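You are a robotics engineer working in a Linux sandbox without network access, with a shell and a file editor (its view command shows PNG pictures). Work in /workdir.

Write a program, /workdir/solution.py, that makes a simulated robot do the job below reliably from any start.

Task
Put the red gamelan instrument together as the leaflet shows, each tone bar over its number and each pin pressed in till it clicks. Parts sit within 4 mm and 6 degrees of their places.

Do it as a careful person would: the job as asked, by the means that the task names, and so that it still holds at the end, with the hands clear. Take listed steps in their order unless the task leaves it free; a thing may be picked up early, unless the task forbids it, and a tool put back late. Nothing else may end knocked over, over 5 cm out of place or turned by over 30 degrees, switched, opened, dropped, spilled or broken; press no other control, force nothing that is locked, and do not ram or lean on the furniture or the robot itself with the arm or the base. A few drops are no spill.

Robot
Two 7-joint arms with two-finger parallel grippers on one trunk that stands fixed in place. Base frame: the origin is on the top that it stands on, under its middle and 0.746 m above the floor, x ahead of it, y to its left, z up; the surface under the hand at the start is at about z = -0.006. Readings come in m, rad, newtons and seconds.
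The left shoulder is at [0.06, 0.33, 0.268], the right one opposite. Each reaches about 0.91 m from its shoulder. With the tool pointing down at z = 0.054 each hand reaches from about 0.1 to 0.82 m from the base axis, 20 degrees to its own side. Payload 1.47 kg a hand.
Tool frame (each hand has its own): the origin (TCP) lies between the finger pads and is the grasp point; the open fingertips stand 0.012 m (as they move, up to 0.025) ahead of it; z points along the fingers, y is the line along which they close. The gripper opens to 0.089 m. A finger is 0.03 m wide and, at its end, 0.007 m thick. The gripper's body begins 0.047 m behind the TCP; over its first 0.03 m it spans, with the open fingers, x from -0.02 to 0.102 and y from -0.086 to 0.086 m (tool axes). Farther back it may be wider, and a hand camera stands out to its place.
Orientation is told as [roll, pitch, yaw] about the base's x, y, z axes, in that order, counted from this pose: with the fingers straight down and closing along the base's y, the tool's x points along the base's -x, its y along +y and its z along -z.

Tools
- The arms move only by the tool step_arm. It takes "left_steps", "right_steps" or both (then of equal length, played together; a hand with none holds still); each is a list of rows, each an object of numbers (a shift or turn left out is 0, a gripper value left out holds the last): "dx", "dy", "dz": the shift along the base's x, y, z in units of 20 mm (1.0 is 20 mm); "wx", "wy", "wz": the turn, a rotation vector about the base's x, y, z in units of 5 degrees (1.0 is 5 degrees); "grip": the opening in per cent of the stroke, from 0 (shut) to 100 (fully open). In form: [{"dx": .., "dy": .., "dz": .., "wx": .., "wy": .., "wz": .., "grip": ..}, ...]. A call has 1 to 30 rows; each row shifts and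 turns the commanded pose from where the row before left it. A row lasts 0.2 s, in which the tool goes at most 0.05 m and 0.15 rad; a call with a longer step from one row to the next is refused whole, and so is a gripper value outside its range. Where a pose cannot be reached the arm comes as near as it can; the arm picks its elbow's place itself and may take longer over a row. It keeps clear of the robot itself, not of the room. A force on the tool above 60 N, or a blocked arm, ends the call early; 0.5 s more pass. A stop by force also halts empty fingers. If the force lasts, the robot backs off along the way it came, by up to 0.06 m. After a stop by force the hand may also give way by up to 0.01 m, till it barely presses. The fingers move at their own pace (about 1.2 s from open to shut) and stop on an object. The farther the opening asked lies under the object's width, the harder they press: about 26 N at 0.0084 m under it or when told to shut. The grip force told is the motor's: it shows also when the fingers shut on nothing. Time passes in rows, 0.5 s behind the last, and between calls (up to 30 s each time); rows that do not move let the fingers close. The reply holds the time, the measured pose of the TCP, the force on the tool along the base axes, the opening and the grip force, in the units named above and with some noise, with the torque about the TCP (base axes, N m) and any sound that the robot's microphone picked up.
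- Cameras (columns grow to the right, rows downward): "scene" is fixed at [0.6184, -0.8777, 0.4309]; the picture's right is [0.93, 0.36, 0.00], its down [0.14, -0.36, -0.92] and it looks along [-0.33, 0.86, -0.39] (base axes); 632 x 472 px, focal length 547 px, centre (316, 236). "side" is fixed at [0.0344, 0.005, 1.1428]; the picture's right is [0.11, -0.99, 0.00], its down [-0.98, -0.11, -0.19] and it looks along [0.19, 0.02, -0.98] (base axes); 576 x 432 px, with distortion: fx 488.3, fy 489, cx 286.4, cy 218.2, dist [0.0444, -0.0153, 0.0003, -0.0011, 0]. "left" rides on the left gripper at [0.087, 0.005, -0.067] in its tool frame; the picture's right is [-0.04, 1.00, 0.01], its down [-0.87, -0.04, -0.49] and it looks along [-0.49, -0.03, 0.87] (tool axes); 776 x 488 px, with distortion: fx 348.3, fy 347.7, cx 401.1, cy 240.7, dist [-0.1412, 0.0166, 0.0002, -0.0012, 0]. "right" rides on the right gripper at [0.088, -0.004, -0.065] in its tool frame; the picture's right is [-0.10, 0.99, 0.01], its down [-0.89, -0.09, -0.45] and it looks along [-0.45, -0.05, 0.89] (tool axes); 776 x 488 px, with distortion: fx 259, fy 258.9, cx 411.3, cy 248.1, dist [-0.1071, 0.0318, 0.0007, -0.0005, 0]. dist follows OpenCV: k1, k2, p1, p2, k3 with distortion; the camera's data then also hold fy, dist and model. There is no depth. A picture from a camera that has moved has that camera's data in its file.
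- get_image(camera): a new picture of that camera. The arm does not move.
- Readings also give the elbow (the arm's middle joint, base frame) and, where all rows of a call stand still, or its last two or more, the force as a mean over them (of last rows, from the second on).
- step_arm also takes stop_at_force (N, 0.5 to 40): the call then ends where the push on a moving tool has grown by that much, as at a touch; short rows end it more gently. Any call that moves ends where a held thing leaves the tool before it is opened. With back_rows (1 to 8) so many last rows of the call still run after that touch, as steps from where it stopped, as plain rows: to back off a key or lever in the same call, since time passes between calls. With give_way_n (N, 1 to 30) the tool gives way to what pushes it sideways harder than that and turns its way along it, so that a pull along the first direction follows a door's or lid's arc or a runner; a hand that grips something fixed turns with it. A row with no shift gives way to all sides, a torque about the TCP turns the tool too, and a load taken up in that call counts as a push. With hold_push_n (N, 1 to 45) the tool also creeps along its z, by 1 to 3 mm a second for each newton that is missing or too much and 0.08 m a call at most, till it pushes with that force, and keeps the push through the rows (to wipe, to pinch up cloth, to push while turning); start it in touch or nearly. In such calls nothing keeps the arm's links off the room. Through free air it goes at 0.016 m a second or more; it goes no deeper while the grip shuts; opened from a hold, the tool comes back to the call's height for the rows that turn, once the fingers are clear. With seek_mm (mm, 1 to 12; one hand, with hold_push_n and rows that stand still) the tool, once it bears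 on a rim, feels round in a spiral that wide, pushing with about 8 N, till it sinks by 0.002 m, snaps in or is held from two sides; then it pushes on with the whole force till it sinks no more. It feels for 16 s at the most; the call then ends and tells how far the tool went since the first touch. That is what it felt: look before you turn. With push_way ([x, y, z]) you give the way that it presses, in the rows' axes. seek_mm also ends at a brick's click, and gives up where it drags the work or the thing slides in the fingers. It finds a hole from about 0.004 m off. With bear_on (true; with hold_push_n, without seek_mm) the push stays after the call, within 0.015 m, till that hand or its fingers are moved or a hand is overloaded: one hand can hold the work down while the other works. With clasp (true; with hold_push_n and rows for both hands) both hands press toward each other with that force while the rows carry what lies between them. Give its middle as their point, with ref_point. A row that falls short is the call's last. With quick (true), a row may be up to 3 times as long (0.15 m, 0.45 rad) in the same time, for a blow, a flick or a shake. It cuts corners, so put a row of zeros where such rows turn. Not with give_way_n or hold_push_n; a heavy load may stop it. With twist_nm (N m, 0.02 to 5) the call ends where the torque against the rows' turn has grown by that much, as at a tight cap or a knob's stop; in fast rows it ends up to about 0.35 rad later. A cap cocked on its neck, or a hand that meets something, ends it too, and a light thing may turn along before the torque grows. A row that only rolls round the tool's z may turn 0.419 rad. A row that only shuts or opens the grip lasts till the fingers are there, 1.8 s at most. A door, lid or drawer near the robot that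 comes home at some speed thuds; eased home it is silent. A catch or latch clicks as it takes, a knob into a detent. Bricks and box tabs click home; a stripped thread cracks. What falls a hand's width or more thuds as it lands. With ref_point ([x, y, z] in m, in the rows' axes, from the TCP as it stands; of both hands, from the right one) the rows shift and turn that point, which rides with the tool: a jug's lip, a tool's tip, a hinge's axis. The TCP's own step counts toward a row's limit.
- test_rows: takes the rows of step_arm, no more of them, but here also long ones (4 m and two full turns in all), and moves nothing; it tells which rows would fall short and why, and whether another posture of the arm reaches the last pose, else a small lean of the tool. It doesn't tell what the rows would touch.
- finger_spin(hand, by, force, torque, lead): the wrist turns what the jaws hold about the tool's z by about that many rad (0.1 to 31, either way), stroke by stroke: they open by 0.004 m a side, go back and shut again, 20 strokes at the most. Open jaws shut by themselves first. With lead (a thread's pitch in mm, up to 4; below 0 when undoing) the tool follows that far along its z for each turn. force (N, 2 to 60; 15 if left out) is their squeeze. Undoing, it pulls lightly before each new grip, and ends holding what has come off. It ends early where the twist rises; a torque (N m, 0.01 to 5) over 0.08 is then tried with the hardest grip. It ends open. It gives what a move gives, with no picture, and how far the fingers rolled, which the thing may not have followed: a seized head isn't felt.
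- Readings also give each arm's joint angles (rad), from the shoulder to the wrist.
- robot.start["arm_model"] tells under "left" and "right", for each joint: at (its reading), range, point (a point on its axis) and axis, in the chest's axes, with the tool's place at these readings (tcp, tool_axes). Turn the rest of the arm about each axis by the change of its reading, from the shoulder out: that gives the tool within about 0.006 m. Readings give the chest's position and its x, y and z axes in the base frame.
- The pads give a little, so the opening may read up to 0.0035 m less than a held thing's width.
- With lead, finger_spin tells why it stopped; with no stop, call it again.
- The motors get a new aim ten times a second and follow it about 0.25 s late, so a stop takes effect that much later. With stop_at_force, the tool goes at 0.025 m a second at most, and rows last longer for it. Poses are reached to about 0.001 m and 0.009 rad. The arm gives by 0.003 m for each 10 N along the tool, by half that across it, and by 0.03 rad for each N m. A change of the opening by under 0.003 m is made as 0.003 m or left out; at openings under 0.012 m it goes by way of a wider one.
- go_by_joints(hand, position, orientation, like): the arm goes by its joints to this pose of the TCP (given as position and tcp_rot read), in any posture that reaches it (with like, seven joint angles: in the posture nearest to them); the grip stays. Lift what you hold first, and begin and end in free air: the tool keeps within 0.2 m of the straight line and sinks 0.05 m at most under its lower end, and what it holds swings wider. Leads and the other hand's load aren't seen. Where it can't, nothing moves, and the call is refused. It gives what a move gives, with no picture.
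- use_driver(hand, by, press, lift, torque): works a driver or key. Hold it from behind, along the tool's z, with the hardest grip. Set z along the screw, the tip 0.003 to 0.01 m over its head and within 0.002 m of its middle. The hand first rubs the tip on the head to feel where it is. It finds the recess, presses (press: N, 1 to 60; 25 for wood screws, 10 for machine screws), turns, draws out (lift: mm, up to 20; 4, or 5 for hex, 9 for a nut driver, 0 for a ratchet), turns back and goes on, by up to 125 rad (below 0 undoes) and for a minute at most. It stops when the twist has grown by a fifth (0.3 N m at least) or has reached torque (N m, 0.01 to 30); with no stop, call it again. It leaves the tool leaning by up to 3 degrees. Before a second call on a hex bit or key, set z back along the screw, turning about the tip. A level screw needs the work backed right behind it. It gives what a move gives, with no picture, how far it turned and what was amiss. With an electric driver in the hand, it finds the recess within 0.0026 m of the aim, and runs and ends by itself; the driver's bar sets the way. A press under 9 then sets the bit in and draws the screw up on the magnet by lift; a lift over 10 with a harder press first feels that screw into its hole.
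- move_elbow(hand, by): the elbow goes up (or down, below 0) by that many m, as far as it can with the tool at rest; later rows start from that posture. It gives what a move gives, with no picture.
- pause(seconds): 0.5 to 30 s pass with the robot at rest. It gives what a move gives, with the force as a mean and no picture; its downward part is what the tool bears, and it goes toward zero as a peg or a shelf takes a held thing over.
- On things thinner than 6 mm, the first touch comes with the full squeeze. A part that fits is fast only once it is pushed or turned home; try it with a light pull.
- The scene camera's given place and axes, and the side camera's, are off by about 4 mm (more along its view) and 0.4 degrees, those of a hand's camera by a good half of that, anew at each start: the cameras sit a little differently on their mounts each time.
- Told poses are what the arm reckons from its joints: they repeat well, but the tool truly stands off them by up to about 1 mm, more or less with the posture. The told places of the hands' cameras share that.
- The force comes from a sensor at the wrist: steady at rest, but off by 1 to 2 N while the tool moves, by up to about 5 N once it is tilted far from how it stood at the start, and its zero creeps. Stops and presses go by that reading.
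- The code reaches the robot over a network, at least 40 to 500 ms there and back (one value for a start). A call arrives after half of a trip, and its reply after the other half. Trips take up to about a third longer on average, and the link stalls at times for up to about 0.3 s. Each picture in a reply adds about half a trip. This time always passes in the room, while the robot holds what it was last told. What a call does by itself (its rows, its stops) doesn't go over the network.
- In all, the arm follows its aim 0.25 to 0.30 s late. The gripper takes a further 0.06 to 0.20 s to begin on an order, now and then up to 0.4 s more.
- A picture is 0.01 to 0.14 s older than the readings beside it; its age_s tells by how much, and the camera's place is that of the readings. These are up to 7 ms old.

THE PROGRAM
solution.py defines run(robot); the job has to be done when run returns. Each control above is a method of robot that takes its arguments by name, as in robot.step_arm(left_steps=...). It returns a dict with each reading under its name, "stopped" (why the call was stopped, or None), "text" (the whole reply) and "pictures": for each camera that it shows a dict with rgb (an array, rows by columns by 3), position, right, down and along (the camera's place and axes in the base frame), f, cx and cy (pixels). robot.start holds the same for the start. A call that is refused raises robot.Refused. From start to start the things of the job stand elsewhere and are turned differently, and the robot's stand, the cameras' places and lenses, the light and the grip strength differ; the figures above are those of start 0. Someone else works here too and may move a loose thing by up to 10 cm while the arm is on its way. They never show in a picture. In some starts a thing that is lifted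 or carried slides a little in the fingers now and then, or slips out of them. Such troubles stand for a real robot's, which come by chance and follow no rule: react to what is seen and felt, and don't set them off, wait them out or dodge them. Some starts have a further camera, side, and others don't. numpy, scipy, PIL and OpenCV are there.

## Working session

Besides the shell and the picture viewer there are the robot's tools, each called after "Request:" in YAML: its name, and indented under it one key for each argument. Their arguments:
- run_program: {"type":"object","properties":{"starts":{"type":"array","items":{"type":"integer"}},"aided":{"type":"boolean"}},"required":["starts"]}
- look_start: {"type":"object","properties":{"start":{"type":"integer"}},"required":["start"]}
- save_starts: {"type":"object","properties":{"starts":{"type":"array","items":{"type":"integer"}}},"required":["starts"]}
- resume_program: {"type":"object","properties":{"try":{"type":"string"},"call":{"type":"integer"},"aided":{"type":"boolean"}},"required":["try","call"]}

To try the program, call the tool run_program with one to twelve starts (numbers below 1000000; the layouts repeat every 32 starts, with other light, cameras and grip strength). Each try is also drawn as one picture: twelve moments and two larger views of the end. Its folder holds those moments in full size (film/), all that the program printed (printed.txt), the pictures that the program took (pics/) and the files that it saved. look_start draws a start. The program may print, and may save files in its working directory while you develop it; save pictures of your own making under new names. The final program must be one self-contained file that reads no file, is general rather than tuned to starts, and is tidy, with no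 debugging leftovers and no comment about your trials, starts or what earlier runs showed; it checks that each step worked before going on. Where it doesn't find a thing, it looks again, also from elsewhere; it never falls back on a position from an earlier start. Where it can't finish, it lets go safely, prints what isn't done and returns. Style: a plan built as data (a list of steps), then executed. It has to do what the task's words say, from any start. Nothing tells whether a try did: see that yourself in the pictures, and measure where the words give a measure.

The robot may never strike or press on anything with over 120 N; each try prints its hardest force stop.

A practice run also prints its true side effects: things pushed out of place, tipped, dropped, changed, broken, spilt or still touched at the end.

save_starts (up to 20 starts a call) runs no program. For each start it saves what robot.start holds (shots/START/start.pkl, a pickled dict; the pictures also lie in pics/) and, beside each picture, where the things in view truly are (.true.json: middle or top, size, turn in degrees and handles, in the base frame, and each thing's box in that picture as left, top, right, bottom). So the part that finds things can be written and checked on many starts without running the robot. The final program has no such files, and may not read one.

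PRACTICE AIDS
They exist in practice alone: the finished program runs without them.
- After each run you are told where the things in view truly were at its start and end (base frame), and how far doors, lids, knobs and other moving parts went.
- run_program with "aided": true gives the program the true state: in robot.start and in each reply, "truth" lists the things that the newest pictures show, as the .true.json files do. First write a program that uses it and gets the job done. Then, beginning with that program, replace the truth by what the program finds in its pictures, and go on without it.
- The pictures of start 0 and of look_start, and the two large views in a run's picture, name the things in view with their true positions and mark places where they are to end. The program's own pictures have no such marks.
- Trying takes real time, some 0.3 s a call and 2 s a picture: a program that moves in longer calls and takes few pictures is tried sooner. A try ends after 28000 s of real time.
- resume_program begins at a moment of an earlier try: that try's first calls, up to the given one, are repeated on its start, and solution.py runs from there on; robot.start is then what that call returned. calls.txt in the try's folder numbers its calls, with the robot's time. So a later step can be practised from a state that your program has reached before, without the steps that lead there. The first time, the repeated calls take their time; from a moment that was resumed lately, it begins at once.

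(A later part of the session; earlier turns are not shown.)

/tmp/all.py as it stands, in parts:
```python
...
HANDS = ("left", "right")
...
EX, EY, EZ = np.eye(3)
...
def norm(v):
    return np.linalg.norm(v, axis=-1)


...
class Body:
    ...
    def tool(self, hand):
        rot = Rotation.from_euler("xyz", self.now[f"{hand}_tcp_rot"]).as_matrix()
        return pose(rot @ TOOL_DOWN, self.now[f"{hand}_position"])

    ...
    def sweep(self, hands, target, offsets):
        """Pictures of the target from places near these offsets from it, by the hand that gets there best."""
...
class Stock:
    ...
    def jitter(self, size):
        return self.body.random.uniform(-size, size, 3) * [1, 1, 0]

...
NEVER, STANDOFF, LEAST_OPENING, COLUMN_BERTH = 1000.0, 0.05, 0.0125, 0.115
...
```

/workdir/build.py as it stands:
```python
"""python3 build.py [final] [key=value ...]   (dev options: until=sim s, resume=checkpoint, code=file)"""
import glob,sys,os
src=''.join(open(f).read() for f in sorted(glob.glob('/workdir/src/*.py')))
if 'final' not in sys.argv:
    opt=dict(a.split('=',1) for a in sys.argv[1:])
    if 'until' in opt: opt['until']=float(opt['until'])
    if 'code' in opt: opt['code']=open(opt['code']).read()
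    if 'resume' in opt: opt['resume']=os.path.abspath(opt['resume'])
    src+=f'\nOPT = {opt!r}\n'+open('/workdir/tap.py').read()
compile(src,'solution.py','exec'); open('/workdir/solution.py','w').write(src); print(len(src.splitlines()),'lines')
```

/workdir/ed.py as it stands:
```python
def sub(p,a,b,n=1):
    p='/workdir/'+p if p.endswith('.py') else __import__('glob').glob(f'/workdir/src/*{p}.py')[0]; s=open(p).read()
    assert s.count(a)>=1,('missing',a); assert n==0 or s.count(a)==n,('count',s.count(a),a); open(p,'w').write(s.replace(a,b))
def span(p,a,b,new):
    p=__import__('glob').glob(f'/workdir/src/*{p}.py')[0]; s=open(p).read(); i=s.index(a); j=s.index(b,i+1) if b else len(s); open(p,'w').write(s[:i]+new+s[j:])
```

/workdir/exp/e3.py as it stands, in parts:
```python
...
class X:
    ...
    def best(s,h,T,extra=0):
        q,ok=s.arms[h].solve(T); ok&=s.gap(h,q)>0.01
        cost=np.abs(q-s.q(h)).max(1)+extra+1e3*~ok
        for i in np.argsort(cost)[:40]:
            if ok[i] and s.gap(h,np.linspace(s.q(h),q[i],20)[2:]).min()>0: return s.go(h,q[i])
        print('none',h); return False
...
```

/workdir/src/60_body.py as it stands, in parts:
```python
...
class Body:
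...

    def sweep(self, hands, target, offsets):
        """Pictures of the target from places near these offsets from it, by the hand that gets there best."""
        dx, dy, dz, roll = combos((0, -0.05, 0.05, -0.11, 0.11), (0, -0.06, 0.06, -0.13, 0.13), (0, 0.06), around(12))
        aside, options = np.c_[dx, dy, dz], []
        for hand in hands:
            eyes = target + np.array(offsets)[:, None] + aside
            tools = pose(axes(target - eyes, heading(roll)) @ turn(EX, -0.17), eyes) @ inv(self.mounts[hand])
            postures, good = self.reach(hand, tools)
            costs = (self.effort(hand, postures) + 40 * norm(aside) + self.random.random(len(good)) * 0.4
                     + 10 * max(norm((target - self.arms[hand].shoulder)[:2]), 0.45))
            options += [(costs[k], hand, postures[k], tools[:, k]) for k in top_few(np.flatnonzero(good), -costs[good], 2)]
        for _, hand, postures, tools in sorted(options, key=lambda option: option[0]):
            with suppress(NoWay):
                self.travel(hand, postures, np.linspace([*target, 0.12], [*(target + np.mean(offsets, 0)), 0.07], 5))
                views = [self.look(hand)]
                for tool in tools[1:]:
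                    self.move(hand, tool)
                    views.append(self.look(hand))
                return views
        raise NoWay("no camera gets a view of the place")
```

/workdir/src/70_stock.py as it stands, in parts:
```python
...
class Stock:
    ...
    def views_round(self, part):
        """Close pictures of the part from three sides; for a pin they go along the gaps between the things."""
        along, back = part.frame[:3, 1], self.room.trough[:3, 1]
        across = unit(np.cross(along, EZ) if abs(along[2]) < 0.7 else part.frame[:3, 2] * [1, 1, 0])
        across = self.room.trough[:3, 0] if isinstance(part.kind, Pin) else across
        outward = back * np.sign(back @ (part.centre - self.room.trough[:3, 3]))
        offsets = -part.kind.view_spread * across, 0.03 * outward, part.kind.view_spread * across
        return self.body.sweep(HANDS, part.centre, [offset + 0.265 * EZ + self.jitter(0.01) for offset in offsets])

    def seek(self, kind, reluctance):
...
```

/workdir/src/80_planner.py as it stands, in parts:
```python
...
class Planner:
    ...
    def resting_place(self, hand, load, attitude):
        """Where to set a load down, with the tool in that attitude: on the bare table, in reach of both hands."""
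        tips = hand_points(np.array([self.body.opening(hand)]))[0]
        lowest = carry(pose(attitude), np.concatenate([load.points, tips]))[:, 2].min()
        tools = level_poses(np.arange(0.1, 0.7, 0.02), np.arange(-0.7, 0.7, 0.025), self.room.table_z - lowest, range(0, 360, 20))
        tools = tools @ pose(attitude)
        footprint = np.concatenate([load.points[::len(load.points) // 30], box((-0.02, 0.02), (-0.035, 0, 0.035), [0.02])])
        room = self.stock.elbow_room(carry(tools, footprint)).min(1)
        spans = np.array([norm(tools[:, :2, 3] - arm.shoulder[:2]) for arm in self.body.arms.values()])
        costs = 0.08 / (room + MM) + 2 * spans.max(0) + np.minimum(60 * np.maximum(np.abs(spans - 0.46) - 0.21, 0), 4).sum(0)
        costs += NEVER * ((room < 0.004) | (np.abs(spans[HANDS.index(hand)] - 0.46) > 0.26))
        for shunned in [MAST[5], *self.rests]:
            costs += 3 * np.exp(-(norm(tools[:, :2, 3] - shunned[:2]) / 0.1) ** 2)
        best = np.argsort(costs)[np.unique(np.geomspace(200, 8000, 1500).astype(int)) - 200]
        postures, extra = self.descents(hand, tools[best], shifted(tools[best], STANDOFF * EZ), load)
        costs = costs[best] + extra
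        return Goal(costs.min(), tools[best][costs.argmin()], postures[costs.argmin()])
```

View /workdir/v/a.png

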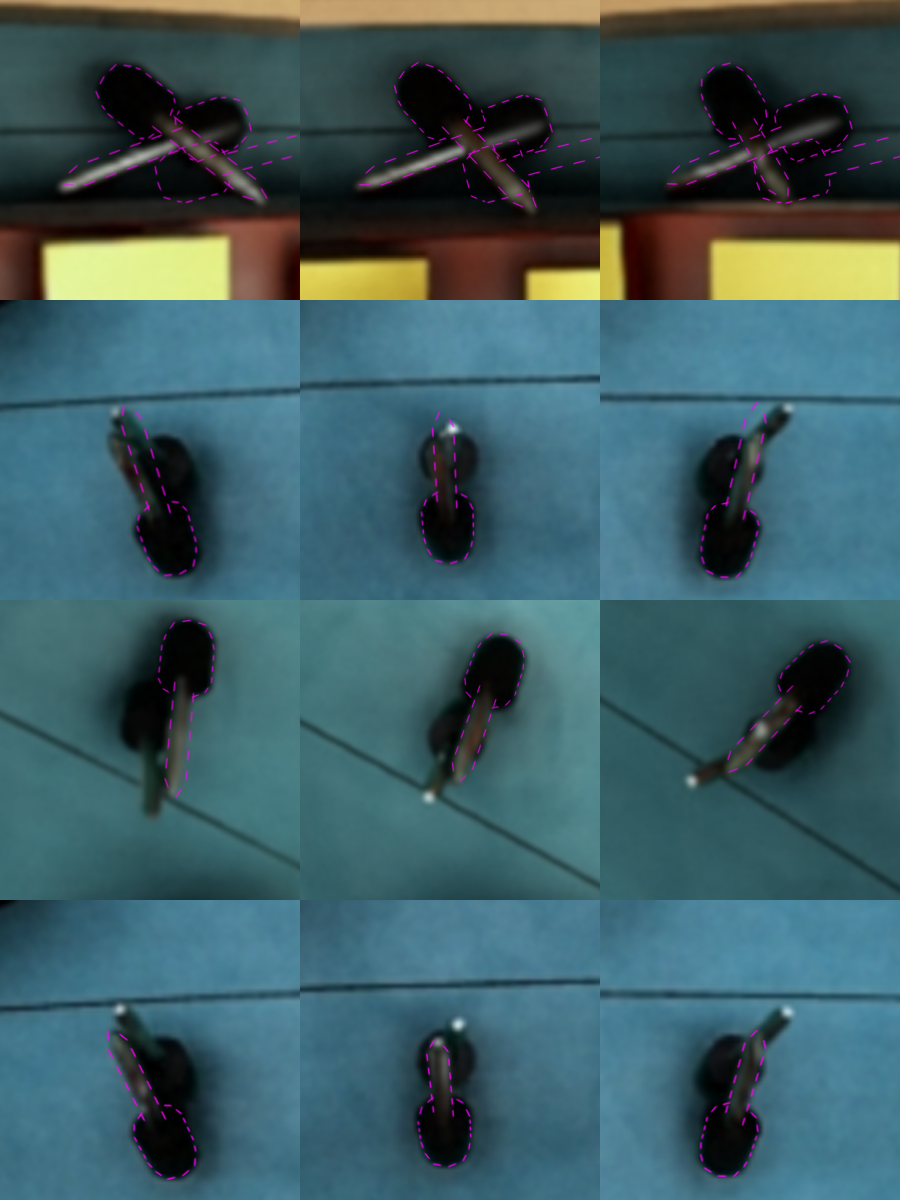

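```bash
cd /workdir && cat > /tmp/e.py <<'E'
from ed import *
sub('body','''    def sweep(self, hands, target, offsets):
        """Pictures of the target from places near these offsets from it, by the hand that gets there best."""''',
'''    def sweep(self, hands, target, offsets, across=np.zeros(3)):
        """Pictures of the target from near these offsets from it, if it can be with that line across them."""''')
sub('body','''                     + 10 * max(norm((target - self.arms[hand].shoulder)[:2]), 0.45))''',
'''                     + 10 * max(norm((target - self.arms[hand].shoulder)[:2]), 0.45) + 4 * np.abs(tools[0, :, :3, 0] @ across))''')
sub('stock','''        offsets = -part.kind.view_spread * across, 0.03 * outward, part.kind.view_spread * across
        return self.body.sweep(HANDS, part.centre, [offset + 0.265 * EZ + self.jitter(0.01) for offset in offsets])''',
'''        offsets = -part.kind.view_spread * across, 0.03 * outward, part.kind.view_spread * across
        offsets = [offset + 0.265 * EZ + self.jitter(0.01) for offset in offsets]
        return self.body.sweep(HANDS, part.centre, offsets, along * isinstance(part.kind, Mallet))''')
sub('planner','''        costs += NEVER * ((room < 0.004)''','''        costs += 2 * norm(tools[:, :2, 3] - self.body.tool(hand)[:2, 3])
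        costs += NEVER * ((room < 0.004)''')
E
PYTHONPATH=. python3 /tmp/e.py; python3 build.py until=2300; rm -rf runs/00[3-9]_* runs/01[0-3]_* runs/021_*
```

```text
2027 lines
```

Request:
run_program:
  starts: [5,17,24,7]
  aided: true

```text
start 5: the program ran to its end; ended at 1883 s after 875 calls; force stops 0; side effects: none; picture: runs/022_start5/film.png
truly, at the start (base frame, m): saron trough middle [0.306, 0.183, 0.037], turned -96.0 degrees; tone bar middle [0.155, -0.166, 0.023], turned 152.0 degrees; tone bar middle [0.374, 0.555, 0.023], turned -174.0 degrees; tone bar middle [0.244, -0.207, 0.023], turned -14.0 degrees; tone bar middle [0.223, 0.553, 0.023], turned -177.0 degrees; tone bar middle [0.305, 0.542, 0.023], turned -11.0 degrees; tone bar middle [0.111, -0.131, 0.023], turned 150.0 degrees; tone bar middle [0.442, 0.549, 0.023], turned -174.0 degrees; end scroll middle [0.588, 0.495, 0.018], turned 179.0 degrees; end scroll middle [0.149, 0.078, 0.018], turned -163.0 degrees; wooden mallet middle [0.351, -0.203, 0.027], turned -75.0 degrees; bar pin middle [0.439, 0.225, 0.006], turned 164.0 degrees; bar pin middle [0.511, 0.026, 0.006], turned -61.0 degrees; bar pin middle [0.543, 0.274, 0.006], turned -86.0 degrees; bar pin middle [0.463, 0.018, 0.006], turned 7.0 degrees; bar pin middle [0.446, 0.276, 0.006], turned 59.0 degrees
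truly, at the end (base frame, m): saron trough middle [0.306, 0.183, 0.037], turned -96.0 degrees; tone bar middle [0.348, 0.351, 0.06], turned -95.0 degrees; tone bar middle [0.342, 0.293, 0.06], turned -96.0 degrees; tone bar middle [0.336, 0.237, 0.06], turned -96.0 degrees; tone bar middle [0.331, 0.179, 0.06], turned -95.0 degrees; tone bar middle [0.326, 0.123, 0.06], turned -95.0 degrees; tone bar middle [0.32, 0.066, 0.06], turned -95.0 degrees; tone bar middle [0.314, 0.01, 0.06], turned -95.0 degrees; end scroll middle [0.309, -0.05, 0.078], turned -96.0 degrees; end scroll middle [0.353, 0.411, 0.078], turned 84.0 degrees; wooden mallet middle [0.225, 0.198, 0.033], turned -96.0 degrees; bar pin middle [0.284, 0.071, 0.057], turned -101.0 degrees; bar pin middle [0.292, 0.299, 0.057], turned -95.0 degrees; bar pin middle [0.288, 0.185, 0.057], turned -87.0 degrees; bar pin middle [0.29, 0.242, 0.057], turned -98.0 degrees; bar pin middle [0.282, 0.014, 0.057], turned -107.0 degrees
Trying to press in the pin of tone bar 5: the fingers did not get hold of the pin
Trying to press in the pin of tone bar 5: the fingers did not get hold of the pin
Trying to press in the pin of tone bar 5: the fingers did not get hold of the pin
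Trying to press in the pin of tone bar 6: the fingers did not get hold of the pin
Trying to press in the pin of tone bar 6: the fingers did not get hold of the pin
Trying to press in the pin of tone bar 6: the fingers did not get hold of the pin
Trying to press in the pin of tone bar 6: the fingers did not get hold of the pin
Trying to press in the pin of tone bar 6: the fingers did not get hold of the pin
Trying to press in the pin of tone bar 6: the fingers did not get hold of the pin
Trying to press in the pin of tone bar 6: the fingers did not get hold of the pin
Trying to press in the pin of tone bar 6: the fingers did not get hold of the pin
Trying to press in the pin of tone bar 6: the fingers did not get hold of the pin
Trying to press in the pin of tone bar 6: the fingers did not get hold of the pin
The instrument is complete.
real 2291 cpu 349 sim 1883 calls 875 MB 459

start 17: the program ran to its end; ended at 2300 s after 1392 calls; force stops 0; side effects: none; picture: runs/022_start17/film.png
truly, at the start (base frame, m): saron trough middle [0.316, -0.177, 0.029], turned -84.0 degrees; tone bar middle [0.225, 0.182, 0.014], turned -156.0 degrees; tone bar middle [0.36, 0.248, 0.014], turned -156.0 degrees; tone bar middle [0.343, -0.579, 0.015], turned 161.0 degrees; tone bar middle [0.282, 0.216, 0.014], turned 34.0 degrees; tone bar middle [0.422, 0.286, 0.014], turned 9.0 degrees; tone bar middle [0.412, -0.594, 0.015], turned -14.0 degrees; tone bar middle [0.265, -0.549, 0.015], turned 5.0 degrees; end scroll middle [0.573, 0.13, 0.01], turned 165.0 degrees; end scroll middle [0.172, -0.286, 0.01], turned -168.0 degrees; wooden mallet middle [0.499, -0.506, 0.019], turned -79.0 degrees; bar pin middle [0.533, -0.114, -0.002], turned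 91.0 degrees; bar pin middle [0.475, -0.09, 0.021], turned -84.0 degrees; bar pin middle [0.437, -0.115, -0.002], turned 152.0 degrees; bar pin middle [0.534, -0.149, -0.002], turned 144.0 degrees; bar pin middle [0.421, -0.44, -0.002], turned 17.0 degrees
truly, at the end (base frame, m): saron trough middle [0.316, -0.177, 0.029], turned -84.0 degrees; tone bar middle [0.325, -0.003, 0.053], turned -85.0 degrees; tone bar middle [0.331, -0.061, 0.053], turned -85.0 degrees; tone bar middle [0.336, -0.118, 0.053], turned -84.0 degrees; tone bar middle [0.341, -0.175, 0.053], turned -86.0 degrees; tone bar middle [0.347, -0.232, 0.053], turned -85.0 degrees; tone bar middle [0.352, -0.29, 0.053], turned -84.0 degrees; tone bar middle [0.357, -0.347, 0.053], turned -84.0 degrees; end scroll middle [0.573, 0.13, 0.01], turned 165.0 degrees; end scroll middle [0.172, -0.286, 0.01], turned -168.0 degrees; wooden mallet middle [0.499, -0.506, 0.019], turned -79.0 degrees; bar pin middle [0.289, -0.122, 0.05], turned 129.0 degrees; bar pin middle [0.468, -0.107, 0.021], turned -66.0 degrees; bar pin middle [0.435, -0.115, -0.002], turned 159.0 degrees; bar pin middle [0.28, -0.065, 0.05], turned -147.0 degrees; bar pin middle [0.271, -0.008, 0.05], turned 104.0 degrees
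Trying to lay tone bar 5 over its number: the tone bar 5 slipped
Trying to lay tone bar 6 over its number: the tone bar 6 slipped
Trying to press in the pin of tone bar 2: the pin slipped
Trying to press in the pin of tone bar 2: go_by_joints was refused: it found no way there; nothing moved
Trying to press in the pin of tone bar 2: the pin slipped
Trying to press in the pin of tone bar 2: go_by_joints was refused: it found no way there; nothing moved
Trying to press in the pin of tone bar 6: the fingers did not get hold of the pin
Trying to press in the pin of tone bar 6: the fingers did not get hold of the pin
Trying to press in the pin of tone bar 6: the fingers did not get hold of the pin
Trying to press in the pin of tone bar 6: the fingers did not get hold of the pin
Trying to press in the pin of tone bar 6: the fingers did not get hold of the pin
Trying to press in the pin of tone bar 6: the fingers did not get hold of the pin
Trying to press in the pin of tone bar 6: the fingers did not get hold of the pin
halted
real 2908 cpu 526 sim 2300 calls 1392 MB 610

start 24: the program ran to its end; ended at 2301 s after 1288 calls; force stops 0; side effects: none; picture: runs/022_start24/film.png
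truly, at the start (base frame, m): saron trough middle [0.307, 0.194, 0.031], turned -86.0 degrees; tone bar middle [0.271, -0.132, 0.019], turned 166.0 degrees; tone bar middle [0.349, 0.588, 0.019], turned -13.0 degrees; tone bar middle [0.193, 0.604, 0.019], turned -179.0 degrees; tone bar middle [0.28, 0.575, 0.019], turned -4.0 degrees; tone bar middle [0.417, 0.555, 0.019], turned 161.0 degrees; tone bar middle [0.324, -0.175, 0.019], turned -15.0 degrees; tone bar middle [0.202, -0.109, 0.019], turned 145.0 degrees; end scroll middle [0.503, 0.593, 0.013], turned 17.0 degrees; end scroll middle [0.594, -0.126, 0.013], turned -113.0 degrees; wooden mallet middle [0.469, -0.149, 0.022], turned -104.0 degrees; bar pin middle [0.507, 0.146, 0.001], turned 0.0 degrees; bar pin middle [0.539, 0.164, 0.001], turned 7.0 degrees; bar pin middle [0.159, 0.31, 0.002], turned -26.0 degrees; bar pin middle [0.637, -0.009, 0.002], turned 178.0 degrees; bar pin middle [0.523, 0.204, 0.001], turned 67.0 degrees
truly, at the end (base frame, m): saron trough middle [0.307, 0.194, 0.031], turned -86.0 degrees; tone bar middle [0.32, 0.359, 0.054], turned -86.0 degrees; tone bar middle [0.322, 0.305, 0.054], turned -86.0 degrees; tone bar middle [0.327, 0.25, 0.054], turned -86.0 degrees; tone bar middle [0.331, 0.195, 0.054], turned -86.0 degrees; tone bar middle [0.335, 0.141, 0.054], turned -85.0 degrees; tone bar middle [0.338, 0.087, 0.054], turned -85.0 degrees; tone bar middle [0.342, 0.033, 0.054], turned -85.0 degrees; end scroll middle [0.503, 0.593, 0.013], turned 17.0 degrees; end scroll middle [0.594, -0.126, 0.013], turned -113.0 degrees; wooden mallet middle [0.469, -0.149, 0.022], turned -104.0 degrees; bar pin middle [0.275, 0.301, 0.051], turned 90.0 degrees; bar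 pin middle [0.303, 0.085, 0.051], turned 132.0 degrees; bar pin middle [0.297, 0.139, 0.051], turned -33.0 degrees; bar pin middle [0.268, 0.355, 0.051], turned 82.0 degrees; bar pin middle [0.29, 0.193, 0.051], turned -97.0 degrees
Trying to press in the pin of tone bar 5: the pin slipped
Trying to press in the pin of tone bar 7: the fingers cannot get at the pin
Trying to press in the pin of tone bar 7: the fingers cannot get at the pin
halted
real 2859 cpu 470 sim 2301 calls 1288 MB 684

start 7: the program ran to its end; ended at 1296 s after 724 calls; force stops 0; side effects: none; picture: runs/022_start7/film.png
truly, at the start (base frame, m): saron trough middle [0.272, -0.006, 0.034], turned -89.0 degrees; tone bar middle [0.194, 0.446, 0.018], turned 171.0 degrees; tone bar middle [0.349, 0.407, 0.018], turned -14.0 degrees; tone bar middle [0.319, -0.396, 0.018], turned -178.0 degrees; tone bar middle [0.257, -0.384, 0.018], turned -2.0 degrees; tone bar middle [0.44, 0.379, 0.018], turned 169.0 degrees; tone bar middle [0.267, 0.433, 0.018], turned 174.0 degrees; tone bar middle [0.176, -0.392, 0.018], turned 161.0 degrees; end scroll middle [0.567, 0.284, 0.015], turned -14.0 degrees; end scroll middle [0.549, -0.297, 0.015], turned -82.0 degrees; wooden mallet middle [0.411, -0.366, 0.024], turned -92.0 degrees; bar pin middle [0.513, -0.125, 0.002], turned 30.0 degrees; bar pin middle [0.51, -0.015, 0.002], turned -103.0 degrees; bar pin middle [0.504, 0.057, 0.002], turned -19.0 degrees; bar pin middle [0.422, -0.049, 0.002], turned 74.0 degrees; bar pin middle [0.541, 0.018, 0.002], turned 16.0 degrees
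truly, at the end (base frame, m): saron trough middle [0.272, -0.006, 0.034], turned -89.0 degrees; tone bar middle [0.293, 0.172, 0.059], turned -89.0 degrees; tone bar middle [0.295, 0.113, 0.059], turned -89.0 degrees; tone bar middle [0.297, 0.054, 0.059], turned -89.0 degrees; tone bar middle [0.297, -0.005, 0.059], turned -89.0 degrees; tone bar middle [0.299, -0.066, 0.059], turned -90.0 degrees; tone bar middle [0.299, -0.124, 0.059], turned -89.0 degrees; tone bar middle [0.3, -0.183, 0.059], turned -89.0 degrees; end scroll middle [0.302, -0.246, 0.077], turned -89.0 degrees; end scroll middle [0.293, 0.235, 0.077], turned 91.0 degrees; wooden mallet middle [0.186, 0.0, 0.03], turned -89.0 degrees; bar pin middle [0.244, 0.112, 0.056], turned -88.0 degrees; bar pin middle [0.262, -0.125, 0.055], turned 92.0 degrees; bar pin middle [0.257, -0.066, 0.055], turned 169.0 degrees; bar pin middle [0.266, -0.184, 0.056], turned -62.0 degrees; bar pin middle [0.248, 0.053, 0.056], turned 69.0 degrees
The instrument is complete.
real 1673 cpu 184 sim 1296 calls 724 MB 460
```

```bash
cd /workdir && cat evl; grep -A7 ">> pick_up.*<pin" runs/022_start5/log.txt | grep ">> pick_up\|stop_at_f=4\|st \[0 0 0\]\|!! pick" | sed 's/  */ /g' | awk '/pick_up e/ && />>/{n++} n>4' | cut -c1-135 | grep -v "!!" | awk '{ if ($0 ~ /\[0 0 0\]/ && prev ~ />> pick/) {prev=$0; next}; print; prev=$0}' | head -60
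```

```text
#!/bin/bash
# evl run from to [width]: events only
awk -v a=$2 -v b=$3 '{n=substr($1,2)+0; if(n>=a&&n<=b) print}' runs/$1/log.txt | grep -v '   \. [lr] ' | grep -v 'trough_drift  ->\|>> pick_up' | sed "s/\[ */[/g; s/  */ /g; s/tone bar/b/g; s/\([0-9]\{2,\}\)\.[0-9]*\([] ]\)/\1\2/g; s/ ([0-9.]*s)//" | cut -c1-${4:-150}
[388 794s] >> pick_up e83 <pin [445.4 274.9 5.2] 0.84> Way(20.4 left use 1 c 1.0 w 5 o 12)
[393 815s] . l st [ -7.8 4. -49. ] stop_at_f=4.0 p [466.4 294.5 51.3] F [0.1 0. 0.4] w 13.9 TOUCH
[401 826s] >> pick_up e89 <pin [436.6 176.2 5.2] 0.90> Way(13.8 left use 2 c 2.6 w 49 o 61)
[406 857s] . l st [-21.3 5.2 -45. ] stop_at_f=4.0 p [433.5 174.7 29.1] F [-0.4 -0.1 -0.3] w 61.2
[407 859s] . l st [0 0 0] p [433.7 174.6 29.1] F [-0.5 -0.1 0. ] w 49.3
[408 861s] . l st [ 0. 0. 30.] stop_at_f=40 p [433. 174.6 58.7] F [-0.2 0.1 -0.7] w 49.3
[423 891s] >> pick_up e93 <pin [ 497.8 -172.5 5.2] 0.86> Way(1.4 left use 1 c 0.0 w 5 o 17)
[431 914s] . l st [ 0.2 -0.2 -50.3] stop_at_f=4.0 p [ 509.6 -173.7 24.4] F [-0.4 0.1 0.1] w 17.1 TOUCH
[440 928s] >> pick_up e98 <pin [439.1 225.7 5.2] 0.91> Way(9.7 left use 1 c 1.4 w 5 o 12)
[446 951s] . l st [ -8.6 3. -49.6] stop_at_f=4.0 p [438. 197.6 45. ] F [-0.7 0.1 0.6] w 11.6 TOUCH
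[461 973s] >> pick_up e104 <pin [530.3 -81.9 5.2] 0.83> Way(2.2 right use 1 c 0.0 w 5 o 17)
[467 990s] . r st [ 0.1 -0.5 -50.5] stop_at_f=4.0 p [541.4 -81.9 23.6] F [0.1 0.9 1.2] w 16.8 TOUCH
[468 991s] . r st [0 0 0] p [541.3 -81.9 23.5] F [0. 1. 1.1] w 4.3
[469 993s] . r st [ 0. 0. 30.] stop_at_f=40 p [541.3 -82.3 53.4] F [-0.1 1.1 1. ] w 4.3
[501 1047s] >> pick_up e111 <pin [438.4 224.8 5.2] 0.90> Way(19.9 left use 1 c 0.9 w 5 o 17)
[507 1068s] . l st [ -8.3 3.5 -49.9] stop_at_f=4.0 p [442. 211.1 51.6] F [-0.3 -0.5 -0.4] w 16.8 TOUCH
[515 1079s] >> pick_up e116 <pin [439.1 225.5 5.2] 0.92> Way(15.1 left use 1 c 1.4 w 5 o 12)
[521 1101s] . l st [ -8.3 2.3 -49.2] stop_at_f=4.0 p [438.9 197.2 49.7] F [-0.2 -0.1 -0.3] w 11.9 TOUCH
[529 1112s] >> pick_up e121 <pin [438.7 225.4 5.2] 0.92> Way(21.4 left use 1 c 0.9 w 5 o 12)
[534 1135s] . l st [ -8.4 2.8 -49.8] stop_at_f=4.0 p [443.2 211.9 50.9] F [ 0. -0.5 -0.4] w 11.6 TOUCH
[542 1144s] >> pick_up e126 <pin [445.1 275.2 5.2] 0.87> Way(20.9 left use 1 c 2.6 w 5 o 12)
[548 1169s] . l st [-13.8 -24. -42.2] stop_at_f=4.0 p [466.6 312.9 62.7] F [ 0.1 -0.8 -0.2] w 11.9 TOUCH
[556 1181s] >> pick_up e131 <pin [445.4 274.7 5.2] 0.85> Way(21.5 left use 2 c 1.8 w 49 o 61)
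[563 1207s] . l st [ 0.5 -0.5 -48.8] stop_at_f=4.0 p [446.7 274.7 34.3] F [-0.3 0. 1.5] w 60.9 TOUCH
[571 1217s] >> pick_up e136 <pin [439.6 224.9 5.2] 0.89> Way(17.1 left use 2 c 2.4 w 49 o 61)
[575 1238s] . l st [-20.8 5.4 -43.8] stop_at_f=4.0 p [448.2 220.8 47.6] F [-0.1 -0.3 0.6] w 60.9 TOUCH
[583 1250s] >> pick_up e141 <pin [438.9 223.8 5.2] 0.90> Way(17.9 left use 1 c 1.4 w 5 o 12)
[588 1273s] . l st [ -8.2 2. -47.2] stop_at_f=4.0 p [438.8 195.8 44.8] F [ 0.1 -0.1 0.3] w 11.9 TOUCH
[596 1282s] >> pick_up e146 <pin [445.2 274.5 5.2] 0.83> Way(21.8 left use 1 c 0.5 w 5 o 12)
[601 1306s] . l st [ -7.3 4.8 -48.7] stop_at_f=4.0 p [458.4 280.8 50.9] F [ 0.2 -0.5 0.5] w 11.9 TOUCH
[609 1317s] >> pick_up e151 <pin [445.2 274.9 5.2] 0.86> Way(22.9 left use 1 c 1.4 w 5 o 17)
[616 1342s] . l st [ -5. -9.1 -49.9] stop_at_f=4.0 p [463.4 305.5 47.9] F [ 0.4 -0.2 0.2] w 16.8 TOUCH
[624 1352s] >> pick_up e156 <pin [445.3 275.1 5.2] 0.85> Way(23.3 left use 1 c 2.7 w 5 o 17)
[630 1382s] . l st [-18.1 -29.9 -35.6] stop_at_f=4.0 p [465.9 309.3 43.9] F [ 1.1 -0.3 -0.7] w 16.8 TOUCH
[638 1391s] >> pick_up e161 <pin [439.1 224. 5.2] 0.92> Way(19.6 left use 2 c 2.6 w 49 o 61)
[643 1416s] . l st [-21.4 5.8 -45. ] stop_at_f=4.0 p [437.4 221.7 31.6] F [ 1.2 -0.2 0.6] w 61.5 TOUCH
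[644 1418s] . l st [0 0 0] p [438.9 221.2 33.5] F [1.7 0.6 4.3] w 16.8
[645 1420s] . l st [ 0. 0. 30.] stop_at_f=40 p [438.1 221.6 62.1] F [ 0.7 -0.3 -0.6] w 16.5
[660 1451s] >> pick_up e165 <pin [ 512.2 -180.9 5.2] 0.84> Way(1.9 left use 1 c 0.3 w 5 o 17)
[668 1474s] . l st [ 0.2 -0.1 -50.4] stop_at_f=4.0 p [ 534.8 -181.5 24.3] F [ 1. -0.4 0.5] w 17.1 TOUCH
[704 1538s] >> pick_up e171 <pin [446.7 274.1 5.2] 0.83> Way(9.6 left use 2 c 1.8 w 49 o 61)
[710 1560s] . l st [ -9.5 6.6 -49.6] stop_at_f=4.0 p [451. 271.3 24.3] F [ 1.2 -0.5 -0.4] w 61.2
[711 1562s] . l st [0 0 0] p [451.6 271.2 26.1] F [2.4 0.2 2.4] w 49.3
[712 1564s] . l st [ 0. 0. 30.] stop_at_f=40 p [451.3 271.7 54.3] F [ 1.2 -0.4 -0.4] w 49.3
[727 1598s] >> pick_up e175 <pin [ 500.9 -181.3 5.2] 0.94> Way(1.7 left use 1 c 0.1 w 5 o 17)
[735 1619s] . l st [ -0.2 -0.4 -50.5] stop_at_f=4.0 p [ 484.7 -179.4 24.2] F [ 1.3 -0.6 0.3] w 17.1 TOUCH
```

```bash
cd /workdir && ./lg 022_start5 423 433 150 | tail -9; grep -n "slipped\|REFUSED" runs/022_start17/log.txt runs/022_start24/log.txt | grep -v carry_out | cut -c1-330; ./evl 022_start17 280 1400 125 | grep -v "seen_near\|>> carry\|>> press\|>> insert" | awk '/take_stock/{n++; if(n>2) next} !/take_stock/{if(n>2) print "   ...",n,"looks"; n=0} {print}' | head -120
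```

```text
[426 900s] l go p [478.4 361.5 651.7] F [-0.3 0.1 -0.2] w 58.9
[427 902s] l go p [508.7 -172.3 179.3] F [0.3 0.4 -0.3] w 58.9
[428 905s] l st [0 0 0] p [509.6 -173.3 179.3] F [-0.2 0.1 -0.3] w 17.1
[429 910s] l st [-0.2 -0.2 -105.8] sf=6.0 p [509.2 -173.3 73.8] F [-0.2 -0.2 -0.3] w 17.1
[431 914s] l st [0.2 -0.2 -50.3] sf=4.0 p [509.6 -173.7 24.4] F [-0.4 0.1 0.1] w 17.1 TOUCH
[432 915s] l st [0 0 0] p [509.5 -173.6 24.4] F [-0.3 -0.1 -0.3] w 0.0
[433 918s] l st [0.2 0.2 50. ] sf=20 p [509.7 -173.7 74.8] F [-0.2 -0.1 -0.4] w 0.0
[433 918s] !! pick_up e93 the fingers did not get hold of the pin
[433 918s] !! carry_out e84 the fingers did not get hold of the pin
runs/022_start17/log.txt:168:[160 300s] !! insert e37 the tone bar 5 slipped
runs/022_start17/log.txt:214:[199 369s] !! pick_up e48 the tone bar 6 slipped
runs/022_start17/log.txt:335:[302 563s] !! pick_up e73 the pin slipped
runs/022_start17/log.txt:359:[322 610s] REFUSED go_by_joints {'hand': 'left', 'position': [0.3810336961203034, -0.06774242458232888, 0.16867255471640552], 'like': [0.8549347761832085, -0.007422081832701726, 0.0, 2.412708986006114, 1.56232099533518, 0.37156840517819595, 0.938821479615511], 'orientation': [0.25973167785876283, -0.
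runs/022_start17/log.txt:360:[323 610s] REFUSED go_by_joints {'hand': 'left', 'position': [0.42355316017935424, -0.20977675214942687, 0.2127636530215705], 'like': [0.8184673880916042, 0.4282889590836491, 0.012, 1.668854493003057, 0.76966049766759, 0.862784202589098, -0.7950892601922445], 'orientation': [0.4753538484568086, 0.462
runs/022_start17/log.txt:367:[326 622s] !! set_down e81 the pin slipped
runs/022_start17/log.txt:386:[344 655s] REFUSED go_by_joints {'hand': 'right', 'position': [0.38355159652974224, 0.06646164989811038, 0.16964889112953185], 'like': [0.8465142514962726, -0.005478169032652144, 0.0, 2.4031228705513987, 1.3869236205529718, 0.3797223996879743, 1.0270194728533466], 'orientation': [-0.27965108560276886
runs/022_start17/log.txt:387:[345 655s] REFUSED go_by_joints {'hand': 'right', 'position': [0.2209418673293707, 0.1322153707468396, 0.17755644989410663], 'like': [0.9897571257481363, -0.023739084516326073, 0.1275, 2.3265614352756994, 0.7019618102764859, 0.6558611998439872, -0.4594902635733267], 'orientation': [-0.436109122751307
runs/022_start17/log.txt:895:[956 1640s] REFUSED go_by_joints {'hand': 'right', 'position': [0.10523842136631256, 0.1731659560709945, 0.21079664132327752], 'like': [1.296280217386473, 0.023066634082425496, 0.0, 2.169429944980428, 0.718130299027225, 0.8774721535832322, -1.7154747992932482], 'orientation': [0.024788893025423864, 0
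runs/022_start17/log.txt:897:[958 1642s] REFUSED go_by_joints {'hand': 'right', 'position': [0.10523842136631256, 0.1731659560709945, 0.21079664132327752], 'like': [1.296280217386473, 0.023066634082425496, 0.0, 2.169429944980428, 0.718130299027225, 0.8774721535832322, -1.7154747992932482], 'orientation': [0.024788893025423864, 0
runs/022_start17/log.txt:962:[1056 1789s] REFUSED go_by_joints {'hand': 'right', 'position': [0.21567843380098412, -0.48557451630110343, 0.5599999706742804], 'like': [-0.7853054288002694, -0.5038477606411792, 0.0, 1.4763895044862525, -2.3776832831989354e-05, 2.168917017710606, -2.0], 'orientation': [6.108216066280647e-08, -2.799
runs/022_start24/log.txt:428:[389 770s] REFUSED go_by_joints {'hand': 'right', 'position': [0.21566675468057306, -0.48549309440744526, 0.5599999709844745], 'like': [-0.7847625729130496, -0.5037189639826808, 0.0, 1.4766792494927625, 4.197642228439913e-05, 2.1685635953029805, 0.904], 'orientation': [-5.216339793445712e-08, 4.12058
runs/022_start24/log.txt:469:[426 832s] !! pick_up e83 the pin slipped
runs/022_start24/log.txt:574:[527 1029s] REFUSED go_by_joints {'hand': 'left', 'position': [-0.016171991008579578, 0.2886302272165456, 0.6408145457699354], 'like': [2.257777729629894, -1.3884083389749802, 0.005, 1.93249007202993, 0.12471088868252646, 1.5840226498942256, -2.4933523479117414], 'orientation': [-0.816900667508444, -
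runs/022_start24/log.txt:576:[529 1031s] REFUSED go_by_joints {'hand': 'left', 'position': [-0.016171991008579578, 0.2886302272165456, 0.6408145457699354], 'like': [2.257777729629894, -1.3884083389749802, 0.005, 1.93249007202993, 0.12471088868252646, 1.5840226498942256, -2.4933523479117414], 'orientation': [-0.816900667508444, -
runs/022_start24/log.txt:712:[709 1331s] REFUSED go_by_joints {'hand': 'right', 'position': [-0.08306454067469182, -0.29325843055714335, 0.6449574043633767], 'like': [-0.5066162813966957, -1.6246610450252275, -0.017, 1.546557584461697, -0.11914999389731916, 1.9260059472100726, -1.2685624726171636], 'orientation': [1.276130148215
runs/022_start24/log.txt:714:[711 1337s] REFUSED go_by_joints {'hand': 'right', 'position': [-0.08306454067469182, -0.29325843055714335, 0.6449574043633767], 'like': [-0.5066162813966957, -1.6246610450252275, -0.017, 1.546557584461697, -0.11914999389731916, 1.9260059472100726, -1.2685624726171636], 'orientation': [1.276130148215
runs/022_start24/log.txt:869:[939 1720s] REFUSED go_by_joints {'hand': 'left', 'position': [0.15981416875922136, 0.2759917982398193, 0.16621811887970078], 'like': [0.16675547325153645, -0.9970097236201523, 0.0, 2.9340798764818667, 0.14809731855789018, 1.5949213182072541, -2.5182738366302297], 'orientation': [0.11991001628661307,
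runs/022_start24/log.txt:871:[941 1724s] REFUSED go_by_joints {'hand': 'left', 'position': [0.15981416875922136, 0.2759917982398193, 0.16621811887970078], 'like': [0.16675547325153645, -0.9970097236201523, 0.0, 2.9340798764818667, 0.14809731855789018, 1.5949213182072541, -2.5182738366302297], 'orientation': [0.11991001628661307,
runs/022_start24/log.txt:898:[980 1778s] REFUSED go_by_joints {'hand': 'left', 'position': [0.3549288289692297, 0.23803512324116194, 0.16852235319509093], 'like': [0.21591742619909815, -0.9008093484195033, 0.0, 3.1160798441119217, 0.6964139594921555, 0.46136124873089834, -0.3233079190864201], 'orientation': [0.4548656997500884, 
runs/022_start24/log.txt:900:[982 1782s] REFUSED go_by_joints {'hand': 'left', 'position': [0.3549288289692297, 0.23803512324116194, 0.16852235319509093], 'like': [0.21591742619909815, -0.9008093484195033, 0.0, 3.1160798441119217, 0.6964139594921555, 0.46136124873089834, -0.3233079190864201], 'orientation': [0.4548656997500884, 
[293 536s] take_stock e70 pin 0.07 -> <pin [533 -113 -2. ] 0.91> <pin [551 -158 -2. ] 0.84>
[293 536s] choose e71 <pin [533 -113 -2. ] 0.91> -> Way(1.7 left use 1 c 0.0 w 5 o 17)
[293 536s] choose e72 <pin [551 -158 -2. ] 0.84> -> Way(2.3 left use 1 c 0.0 w 5 o 17)
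[302 563s] !! pick_up e73 the pin slipped
[302 563s] !! carry_out e69 the pin slipped
[311 575s] take_stock e75 pin 0.07 -> <pin [551 -159 -2. ] 0.84> <pin [527 -60 -2. ] 0.82> <pin [514 -35 -2. ] 0.81>
[311 575s] choose e76 <pin [551 -159 -2. ] 0.84> -> Way(2.0 left use 1 c 0.0 w 5 o 17)
[311 575s] choose e77 <pin [527 -60 -2. ] 0.82> -> Way(6.6 right use 2 c 0.6 w 15 o 27)
[311 575s] choose e78 <pin [514 -35 -2. ] 0.81> -> Way(12 right use 2 c 1.0 w 15 o 27)
[321 610s] >> hand_over e80 left
[322 610s] REFUSED go_by_joints {'hand': 'left', 'position': [0.3810336961203034, -0.06774242458232888, 0.16867255471640552],
[323 610s] REFUSED go_by_joints {'hand': 'left', 'position': [0.42355316017935424, -0.20977675214942687, 0.2127636530215705],
[323 610s] !! hand_over e80 go_by_joints was refused: it found no way there; nothing moved
[323 610s] !! carry_out e74 go_by_joints was refused: it found no way there; nothing moved
[324 611s] >> set_down e81 left
[326 622s] !! set_down e81 the pin slipped
[335 636s] take_stock e83 pin 0.07 -> <pin [150 103 -2. ] 0.91>
[335 636s] choose e84 <pin [150 103 -2. ] 0.91> -> Way(1.4 right use 1 c 0.0 w 5 o 17)
[343 655s] >> hand_over e86 right
[344 655s] REFUSED go_by_joints {'hand': 'right', 'position': [0.38355159652974224, 0.06646164989811038, 0.16964889112953185]
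[345 655s] REFUSED go_by_joints {'hand': 'right', 'position': [0.2209418673293707, 0.1322153707468396, 0.17755644989410663], 
[345 655s] !! hand_over e86 go_by_joints was refused: it found no way there; nothing moved
[345 655s] !! carry_out e82 go_by_joints was refused: it found no way there; nothing moved
[346 656s] >> set_down e87 right
[360 686s] take_stock e89 pin 0.07 -> <pin [127 -73 -2. ] 0.88>
[360 686s] choose e90 <pin [127 -73 -2. ] 0.88> -> Way(1.4 right use 1 c 0.0 w 5 o 17)
[371 711s] >> hand_over e92 right
[385 737s] . HELD pin [0.6 0. 0.6] tilt 0
[385 737s] trough_drift -> [-0. 0.2 -0. 0. 0. 0. ]
[402 762s] take_stock e95 pin 0.07 -> <pin [528 -60 -2. ] 0.86> <pin [515 -36 -2. ] 0.78> <pin [510 36 -2. ] 0.61>
[402 762s] choose e96 <pin [528 -60 -2. ] 0.86> -> Way(6.5 left use 2 c 0.3 w 19 o 31)
[402 762s] choose e97 <pin [515 -36 -2. ] 0.78> -> Way(1.7 left use 1 c 0.3 w 5 o 17)
[402 762s] choose e98 <pin [510 36 -2. ] 0.61> -> Way(1.7 left use 1 c 0.0 w 5 o 17)
[410 787s] >> hand_over e100 left
[423 812s] . HELD pin [0.3 0.4 0.9] tilt 0
[423 812s] trough_drift -> [0.2 -0.2 0. 0. 0. 0. ]
[440 838s] take_stock e103 pin 0.07 -> <pin [510 36 -2. ] 0.63>
[440 838s] choose e104 <pin [510 36 -2. ] 0.63> -> Way(1.4 left use 1 c 0.0 w 5 o 17)
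[448 856s] >> hand_over e106 left
[461 879s] trough_drift -> [0.8 -0.3 -0. 0. 0. -0. ]
[478 905s] take_stock e109 pin 0.07 -> <pin [527 -59 -2. ] 0.85>
[478 905s] choose e110 <pin [527 -59 -2. ] 0.85> -> Way(1.5 left use 1 c 0.0 w 5 o 17)
[489 929s] >> hand_over e112 left
[501 953s] trough_drift -> [-0.1 -0.2 -0. 0. 0. 0. ]
[518 978s] take_stock e115 pin 0.07 -> <pin [435 -115 -2. ] 0.52>
[518 978s] take_stock e116 pin 0.2 -> <pin [429 -121 -3.8] 0.52>
   ... 7 looks
[579 1064s] choose e122 <pin [435 -115 -2. ] 0.52> -> Way(17 left use 2 c 1.6 w 49 o 55)
[588 1087s] !! pick_up e123 the fingers did not get hold of the pin
[588 1087s] !! carry_out e114 the fingers did not get hold of the pin
[597 1098s] take_stock e125 pin 0.07 -> <pin [435 -115 -2. ] 0.51>
[603 1105s] take_stock e126 pin 0.07 ->
   ... 8 looks
[663 1189s] choose e133 <pin [436 -115 -2. ] 0.53> -> Way(18 left use 1 c 2.7 w 5 o 12)
[671 1211s] !! pick_up e134 the fingers did not get hold of the pin
[671 1211s] !! carry_out e124 the fingers did not get hold of the pin
[679 1222s] take_stock e136 pin 0.07 -> <pin [428 -123 -2. ] 0.49>
[686 1230s] take_stock e137 pin 0.07 -> <pin [14 -268 -2. ] 0.36>
   ... 5 looks
[733 1301s] choose e141 <pin [434 -116 -2. ] 0.55> -> Way(18 right use 1 c 0.9 w 5 o 12)
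[740 1322s] !! pick_up e142 the fingers did not get hold of the pin
[740 1322s] !! carry_out e135 the fingers did not get hold of the pin
[747 1330s] take_stock e144 pin 0.07 -> <pin [428 -121 -2. ] 0.50>
[754 1339s] take_stock e145 pin 0.07 ->
   ... 11 looks
[865 1491s] choose e155 <pin [435 -114 -2. ] 0.51> -> Way(19 right use 1 c 1.0 w 5 o 17)
[872 1510s] !! pick_up e156 the fingers did not get hold of the pin
[872 1510s] !! carry_out e143 the fingers did not get hold of the pin
[879 1517s] take_stock e158 pin 0.07 -> <pin [434 -115 -2. ] 0.50> <pin [425 -144 5.4] 0.41> <pin [427 -136 -2. ] 0.36>
[886 1525s] take_stock e159 pin 0.07 ->
   ... 7 looks
[939 1607s] choose e165 <pin [435 -115 -2. ] 0.55> -> Way(16 right use 1 c 2.1 w 5 o 12)
[947 1630s] !! pick_up e166 the fingers did not get hold of the pin
[947 1630s] !! carry_out e157 the fingers did not get hold of the pin
[954 1638s] take_stock e168 pin 0.07 -> <pin [427 -127 -2. ] 0.52>
[956 1640s] REFUSED go_by_joints {'hand': 'right', 'position': [0.10523842136631256, 0.1731659560709945, 0.21079664132327752]
[958 1642s] REFUSED go_by_joints {'hand': 'right', 'position': [0.10523842136631256, 0.1731659560709945, 0.21079664132327752]
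[964 1649s] take_stock e169 pin 0.07 ->
[972 1660s] take_stock e170 pin 0.07 -> <pin [596 49 -0.7] 0.37>
   ... 9 looks
[1056 1789s] REFUSED go_by_joints {'hand': 'right', 'position': [0.21567843380098412, -0.48557451630110343, 0.559999970674280
[1087 1832s] take_stock e178 pin -> <pin [427 -129 -2. ] 0.43> <pin [105 -267 -2. ] 0.38> <pin [14 -268 -2. ] 0.38> <pin [106
[1093 1849s] take_stock e179 pin 0.07 ->
   ... 5 looks
[1111 1872s] choose e183 <pin [427 -129 -2. ] 0.47> -> Way(22 right use 1 c 1.0 w 5 o 12)
[1117 1892s] !! pick_up e184 the fingers did not get hold of the pin
[1117 1892s] !! carry_out e167 the fingers did not get hold of the pin
[1125 1901s] take_stock e186 pin 0.07 -> <pin [13 -268 -2. ] 0.54> <pin [69 -269 -2. ] 0.38>
[1131 1909s] take_stock e187 pin 0.07 ->
   ... 9 looks
[1231 2062s] choose e195 <pin [427 -124 -4.1] 0.49> -> Way(21 right use 1 c 2.6 w 5 o 12)
[1238 2083s] !! pick_up e196 the fingers did not get hold of the pin
[1238 2083s] !! carry_out e185 the fingers did not get hold of the pin
[1245 2091s] take_stock e198 pin 0.07 -> <pin [427 -120 -2. ] 0.55>
[1278 2132s] take_stock e199 pin -> <pin [443 -112 67] 0.47> <pin [427 -135 -2. ] 0.43> <pin [426 -80 15 ] 0.40> <pin [97 -27
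```

```bash
cd /workdir && ./py exp/tk.py 022_start17:115 125 103 022_start5:91 | cut -c1-170; ./evl 022_start24 415 1400 125 | grep -v "seen_near\|>> carry\|>> press\|>> insert\|drift\|REFUSED\|HELD\|hand_over" | awk '/take_stock/{n++; if(n>3) next} !/take_stock/{if(n>3) print "   ...",n,"looks"; n=0} {print}' | head -40; grep "take_stock e[1-4] " runs/022_start{17,24}/log.txt | grep "e2 " | sed 's/  */ /g;s/\.[0-9]*\([] ]\)/\1/g'
```

```text
022_start17:115 true [ 436. -115.   -2.] 90 154.0
    <pin [ 435.37 -115.26   -2.01] 0.52> [-0.  0.  1.] [ 0.34  0.86 -0.36  0.47  0.94  0.87  0.95  0.95  0.96  0.88  0.95  0.95]
125 true [ 436. -115.   -2.] 90 154.0
    <pin [ 435.56 -115.08   -2.01] 0.51> [-0. -0.  1.] [ 0.38  0.84 -0.37  0.45  0.89  0.74  0.96  0.95  0.96  0.87  0.95  0.95]
    <pin [510.4   36.49  -2.01] 0.63> [0. 0. 1.] [0.24 0.41 0.61 0.94 0.94 0.89 0.89 0.52 0.65 0.9  0.95 0.95]
    <pin [ 497.79 -172.45    5.16] 0.86> [0. 0. 1.] [0.86 0.57 0.95 0.95 0.92 0.91 0.92 0.66 0.96 0.96 0.95 0.95]
[417 812s] take_stock e81 pin 0.07 -> <pin [538 164 0.6] 0.94>
[417 812s] choose e82 <pin [538 164 0.6] 0.94> -> Way(1.7 left use 1 c 0.0 w 5 o 17)
[426 832s] !! pick_up e83 the pin slipped
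[426 832s] !! carry_out e80 the pin slipped
[432 838s] take_stock e85 pin 0.07 ->
[432 838s] take_stock e86 pin 0.2 -> <pin [452 125 47] 0.37>
[438 849s] take_stock e87 pin 0.07 -> <pin [157 309 0.6] 0.93>
[438 849s] choose e88 <pin [157 309 0.6] 0.93> -> Way(10 left use 2 c 2.8 w 15 o 21)
[446 871s] >> set_down e90 left
[459 896s] take_stock e91 pin 0.07 -> <pin [196 107 0.6] 0.89>
[459 896s] choose e92 <pin [196 107 0.6] 0.89> -> Way(8.6 right use 2 c 0.0 w 14 o 26)
[467 916s] >> set_down e94 right
[479 940s] take_stock e95 pin 0.07 -> <pin [623 -35 0.6] 0.92>
[479 940s] choose e96 <pin [623 -35 0.6] 0.92> -> Way(1.5 right use 1 c 0.0 w 5 o 17)
[525 1026s] take_stock e101 pin 0.07 -> <pin [99 267 0.6] 0.38>
[536 1041s] take_stock e102 pin 0.07 -> <pin [10 390 0.6] 0.41>
[542 1050s] take_stock e103 pin 0.07 ->
   ... 9 looks
[599 1143s] choose e110 <pin [561 50 0.6] 0.93> -> Way(3.7 left use 1 c 0.9 w 5 o 12)
[647 1228s] take_stock e115 pin 0.07 -> <pin [-14 334 10] 0.35>
[653 1238s] take_stock e116 pin 0.07 -> <pin [105 391 0.6] 0.39>
[659 1246s] take_stock e117 pin 0.07 -> <pin [-7.9 346 11] 0.38>
   ... 33 looks
[931 1707s] choose e148 <pin [759 489 11] 0.41> -> Way(1000 None )
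[931 1707s] choose e149 <pin [746 447 0.2] 0.36> -> Way(1000 None )
[931 1707s] !! carry_out e114 the fingers cannot get at the pin
[938 1720s] take_stock e151 pin 0.07 -> <pin [589 438 3.3] 0.45>
[947 1730s] take_stock e152 pin 0.07 -> <pin [106 267 0.6] 0.37>
[954 1741s] take_stock e153 pin 0.07 -> <pin [749 449 0.6] 0.36> <pin [749 442 0.6] 0.35>
   ... 18 looks
[1102 1971s] choose e169 <pin [587 438 1.9] 0.47> -> Way(1000 None )
[1102 1971s] !! carry_out e150 the fingers cannot get at the pin
[1110 1992s] take_stock e171 pin 0.07 ->
[1116 2000s] take_stock e172 pin 0.07 -> <pin [589 441 9.8] 0.44>
[1122 2008s] take_stock e173 pin 0.07 -> <pin [413 137 48] 0.41>
runs/022_start17/log.txt:[39 51s] take_stock e2 pin -> <pin [ 532 -113 -2 ] 0.92> <pin [ 533 -148 -2 ] 0.85> <pin [527 -60 -2 ] 0.84> <pin [514 -10 0] 0.82> <pin [ 420 -439 -2 ] 0.71> <pin [ 436 -115 -2 ] 0.69> <pin [ 42 -48 17] 0.40> <pin [ 28 245 64] 0.39> <pin [ 434 -137 -3] 0.36> <pin [588 49 0] 0.35> (9.6s)
runs/022_start24/log.txt:[40 65s] take_stock e2 pin -> <pin [526 92 0] 0.97> <pin [506 145 0] 0.94> <pin [636 -8 0] 0.90> <pin [157 310 0] 0.90> <pin [522 204 0] 0.89> <pin [538 164 0] 0.85> <pin [ 33 248 83] 0.46> <pin [450 127 23] 0.45> <pin [ 9 390 0] 0.37> <pin [762 526 0] 0.36> (9.9s)
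```

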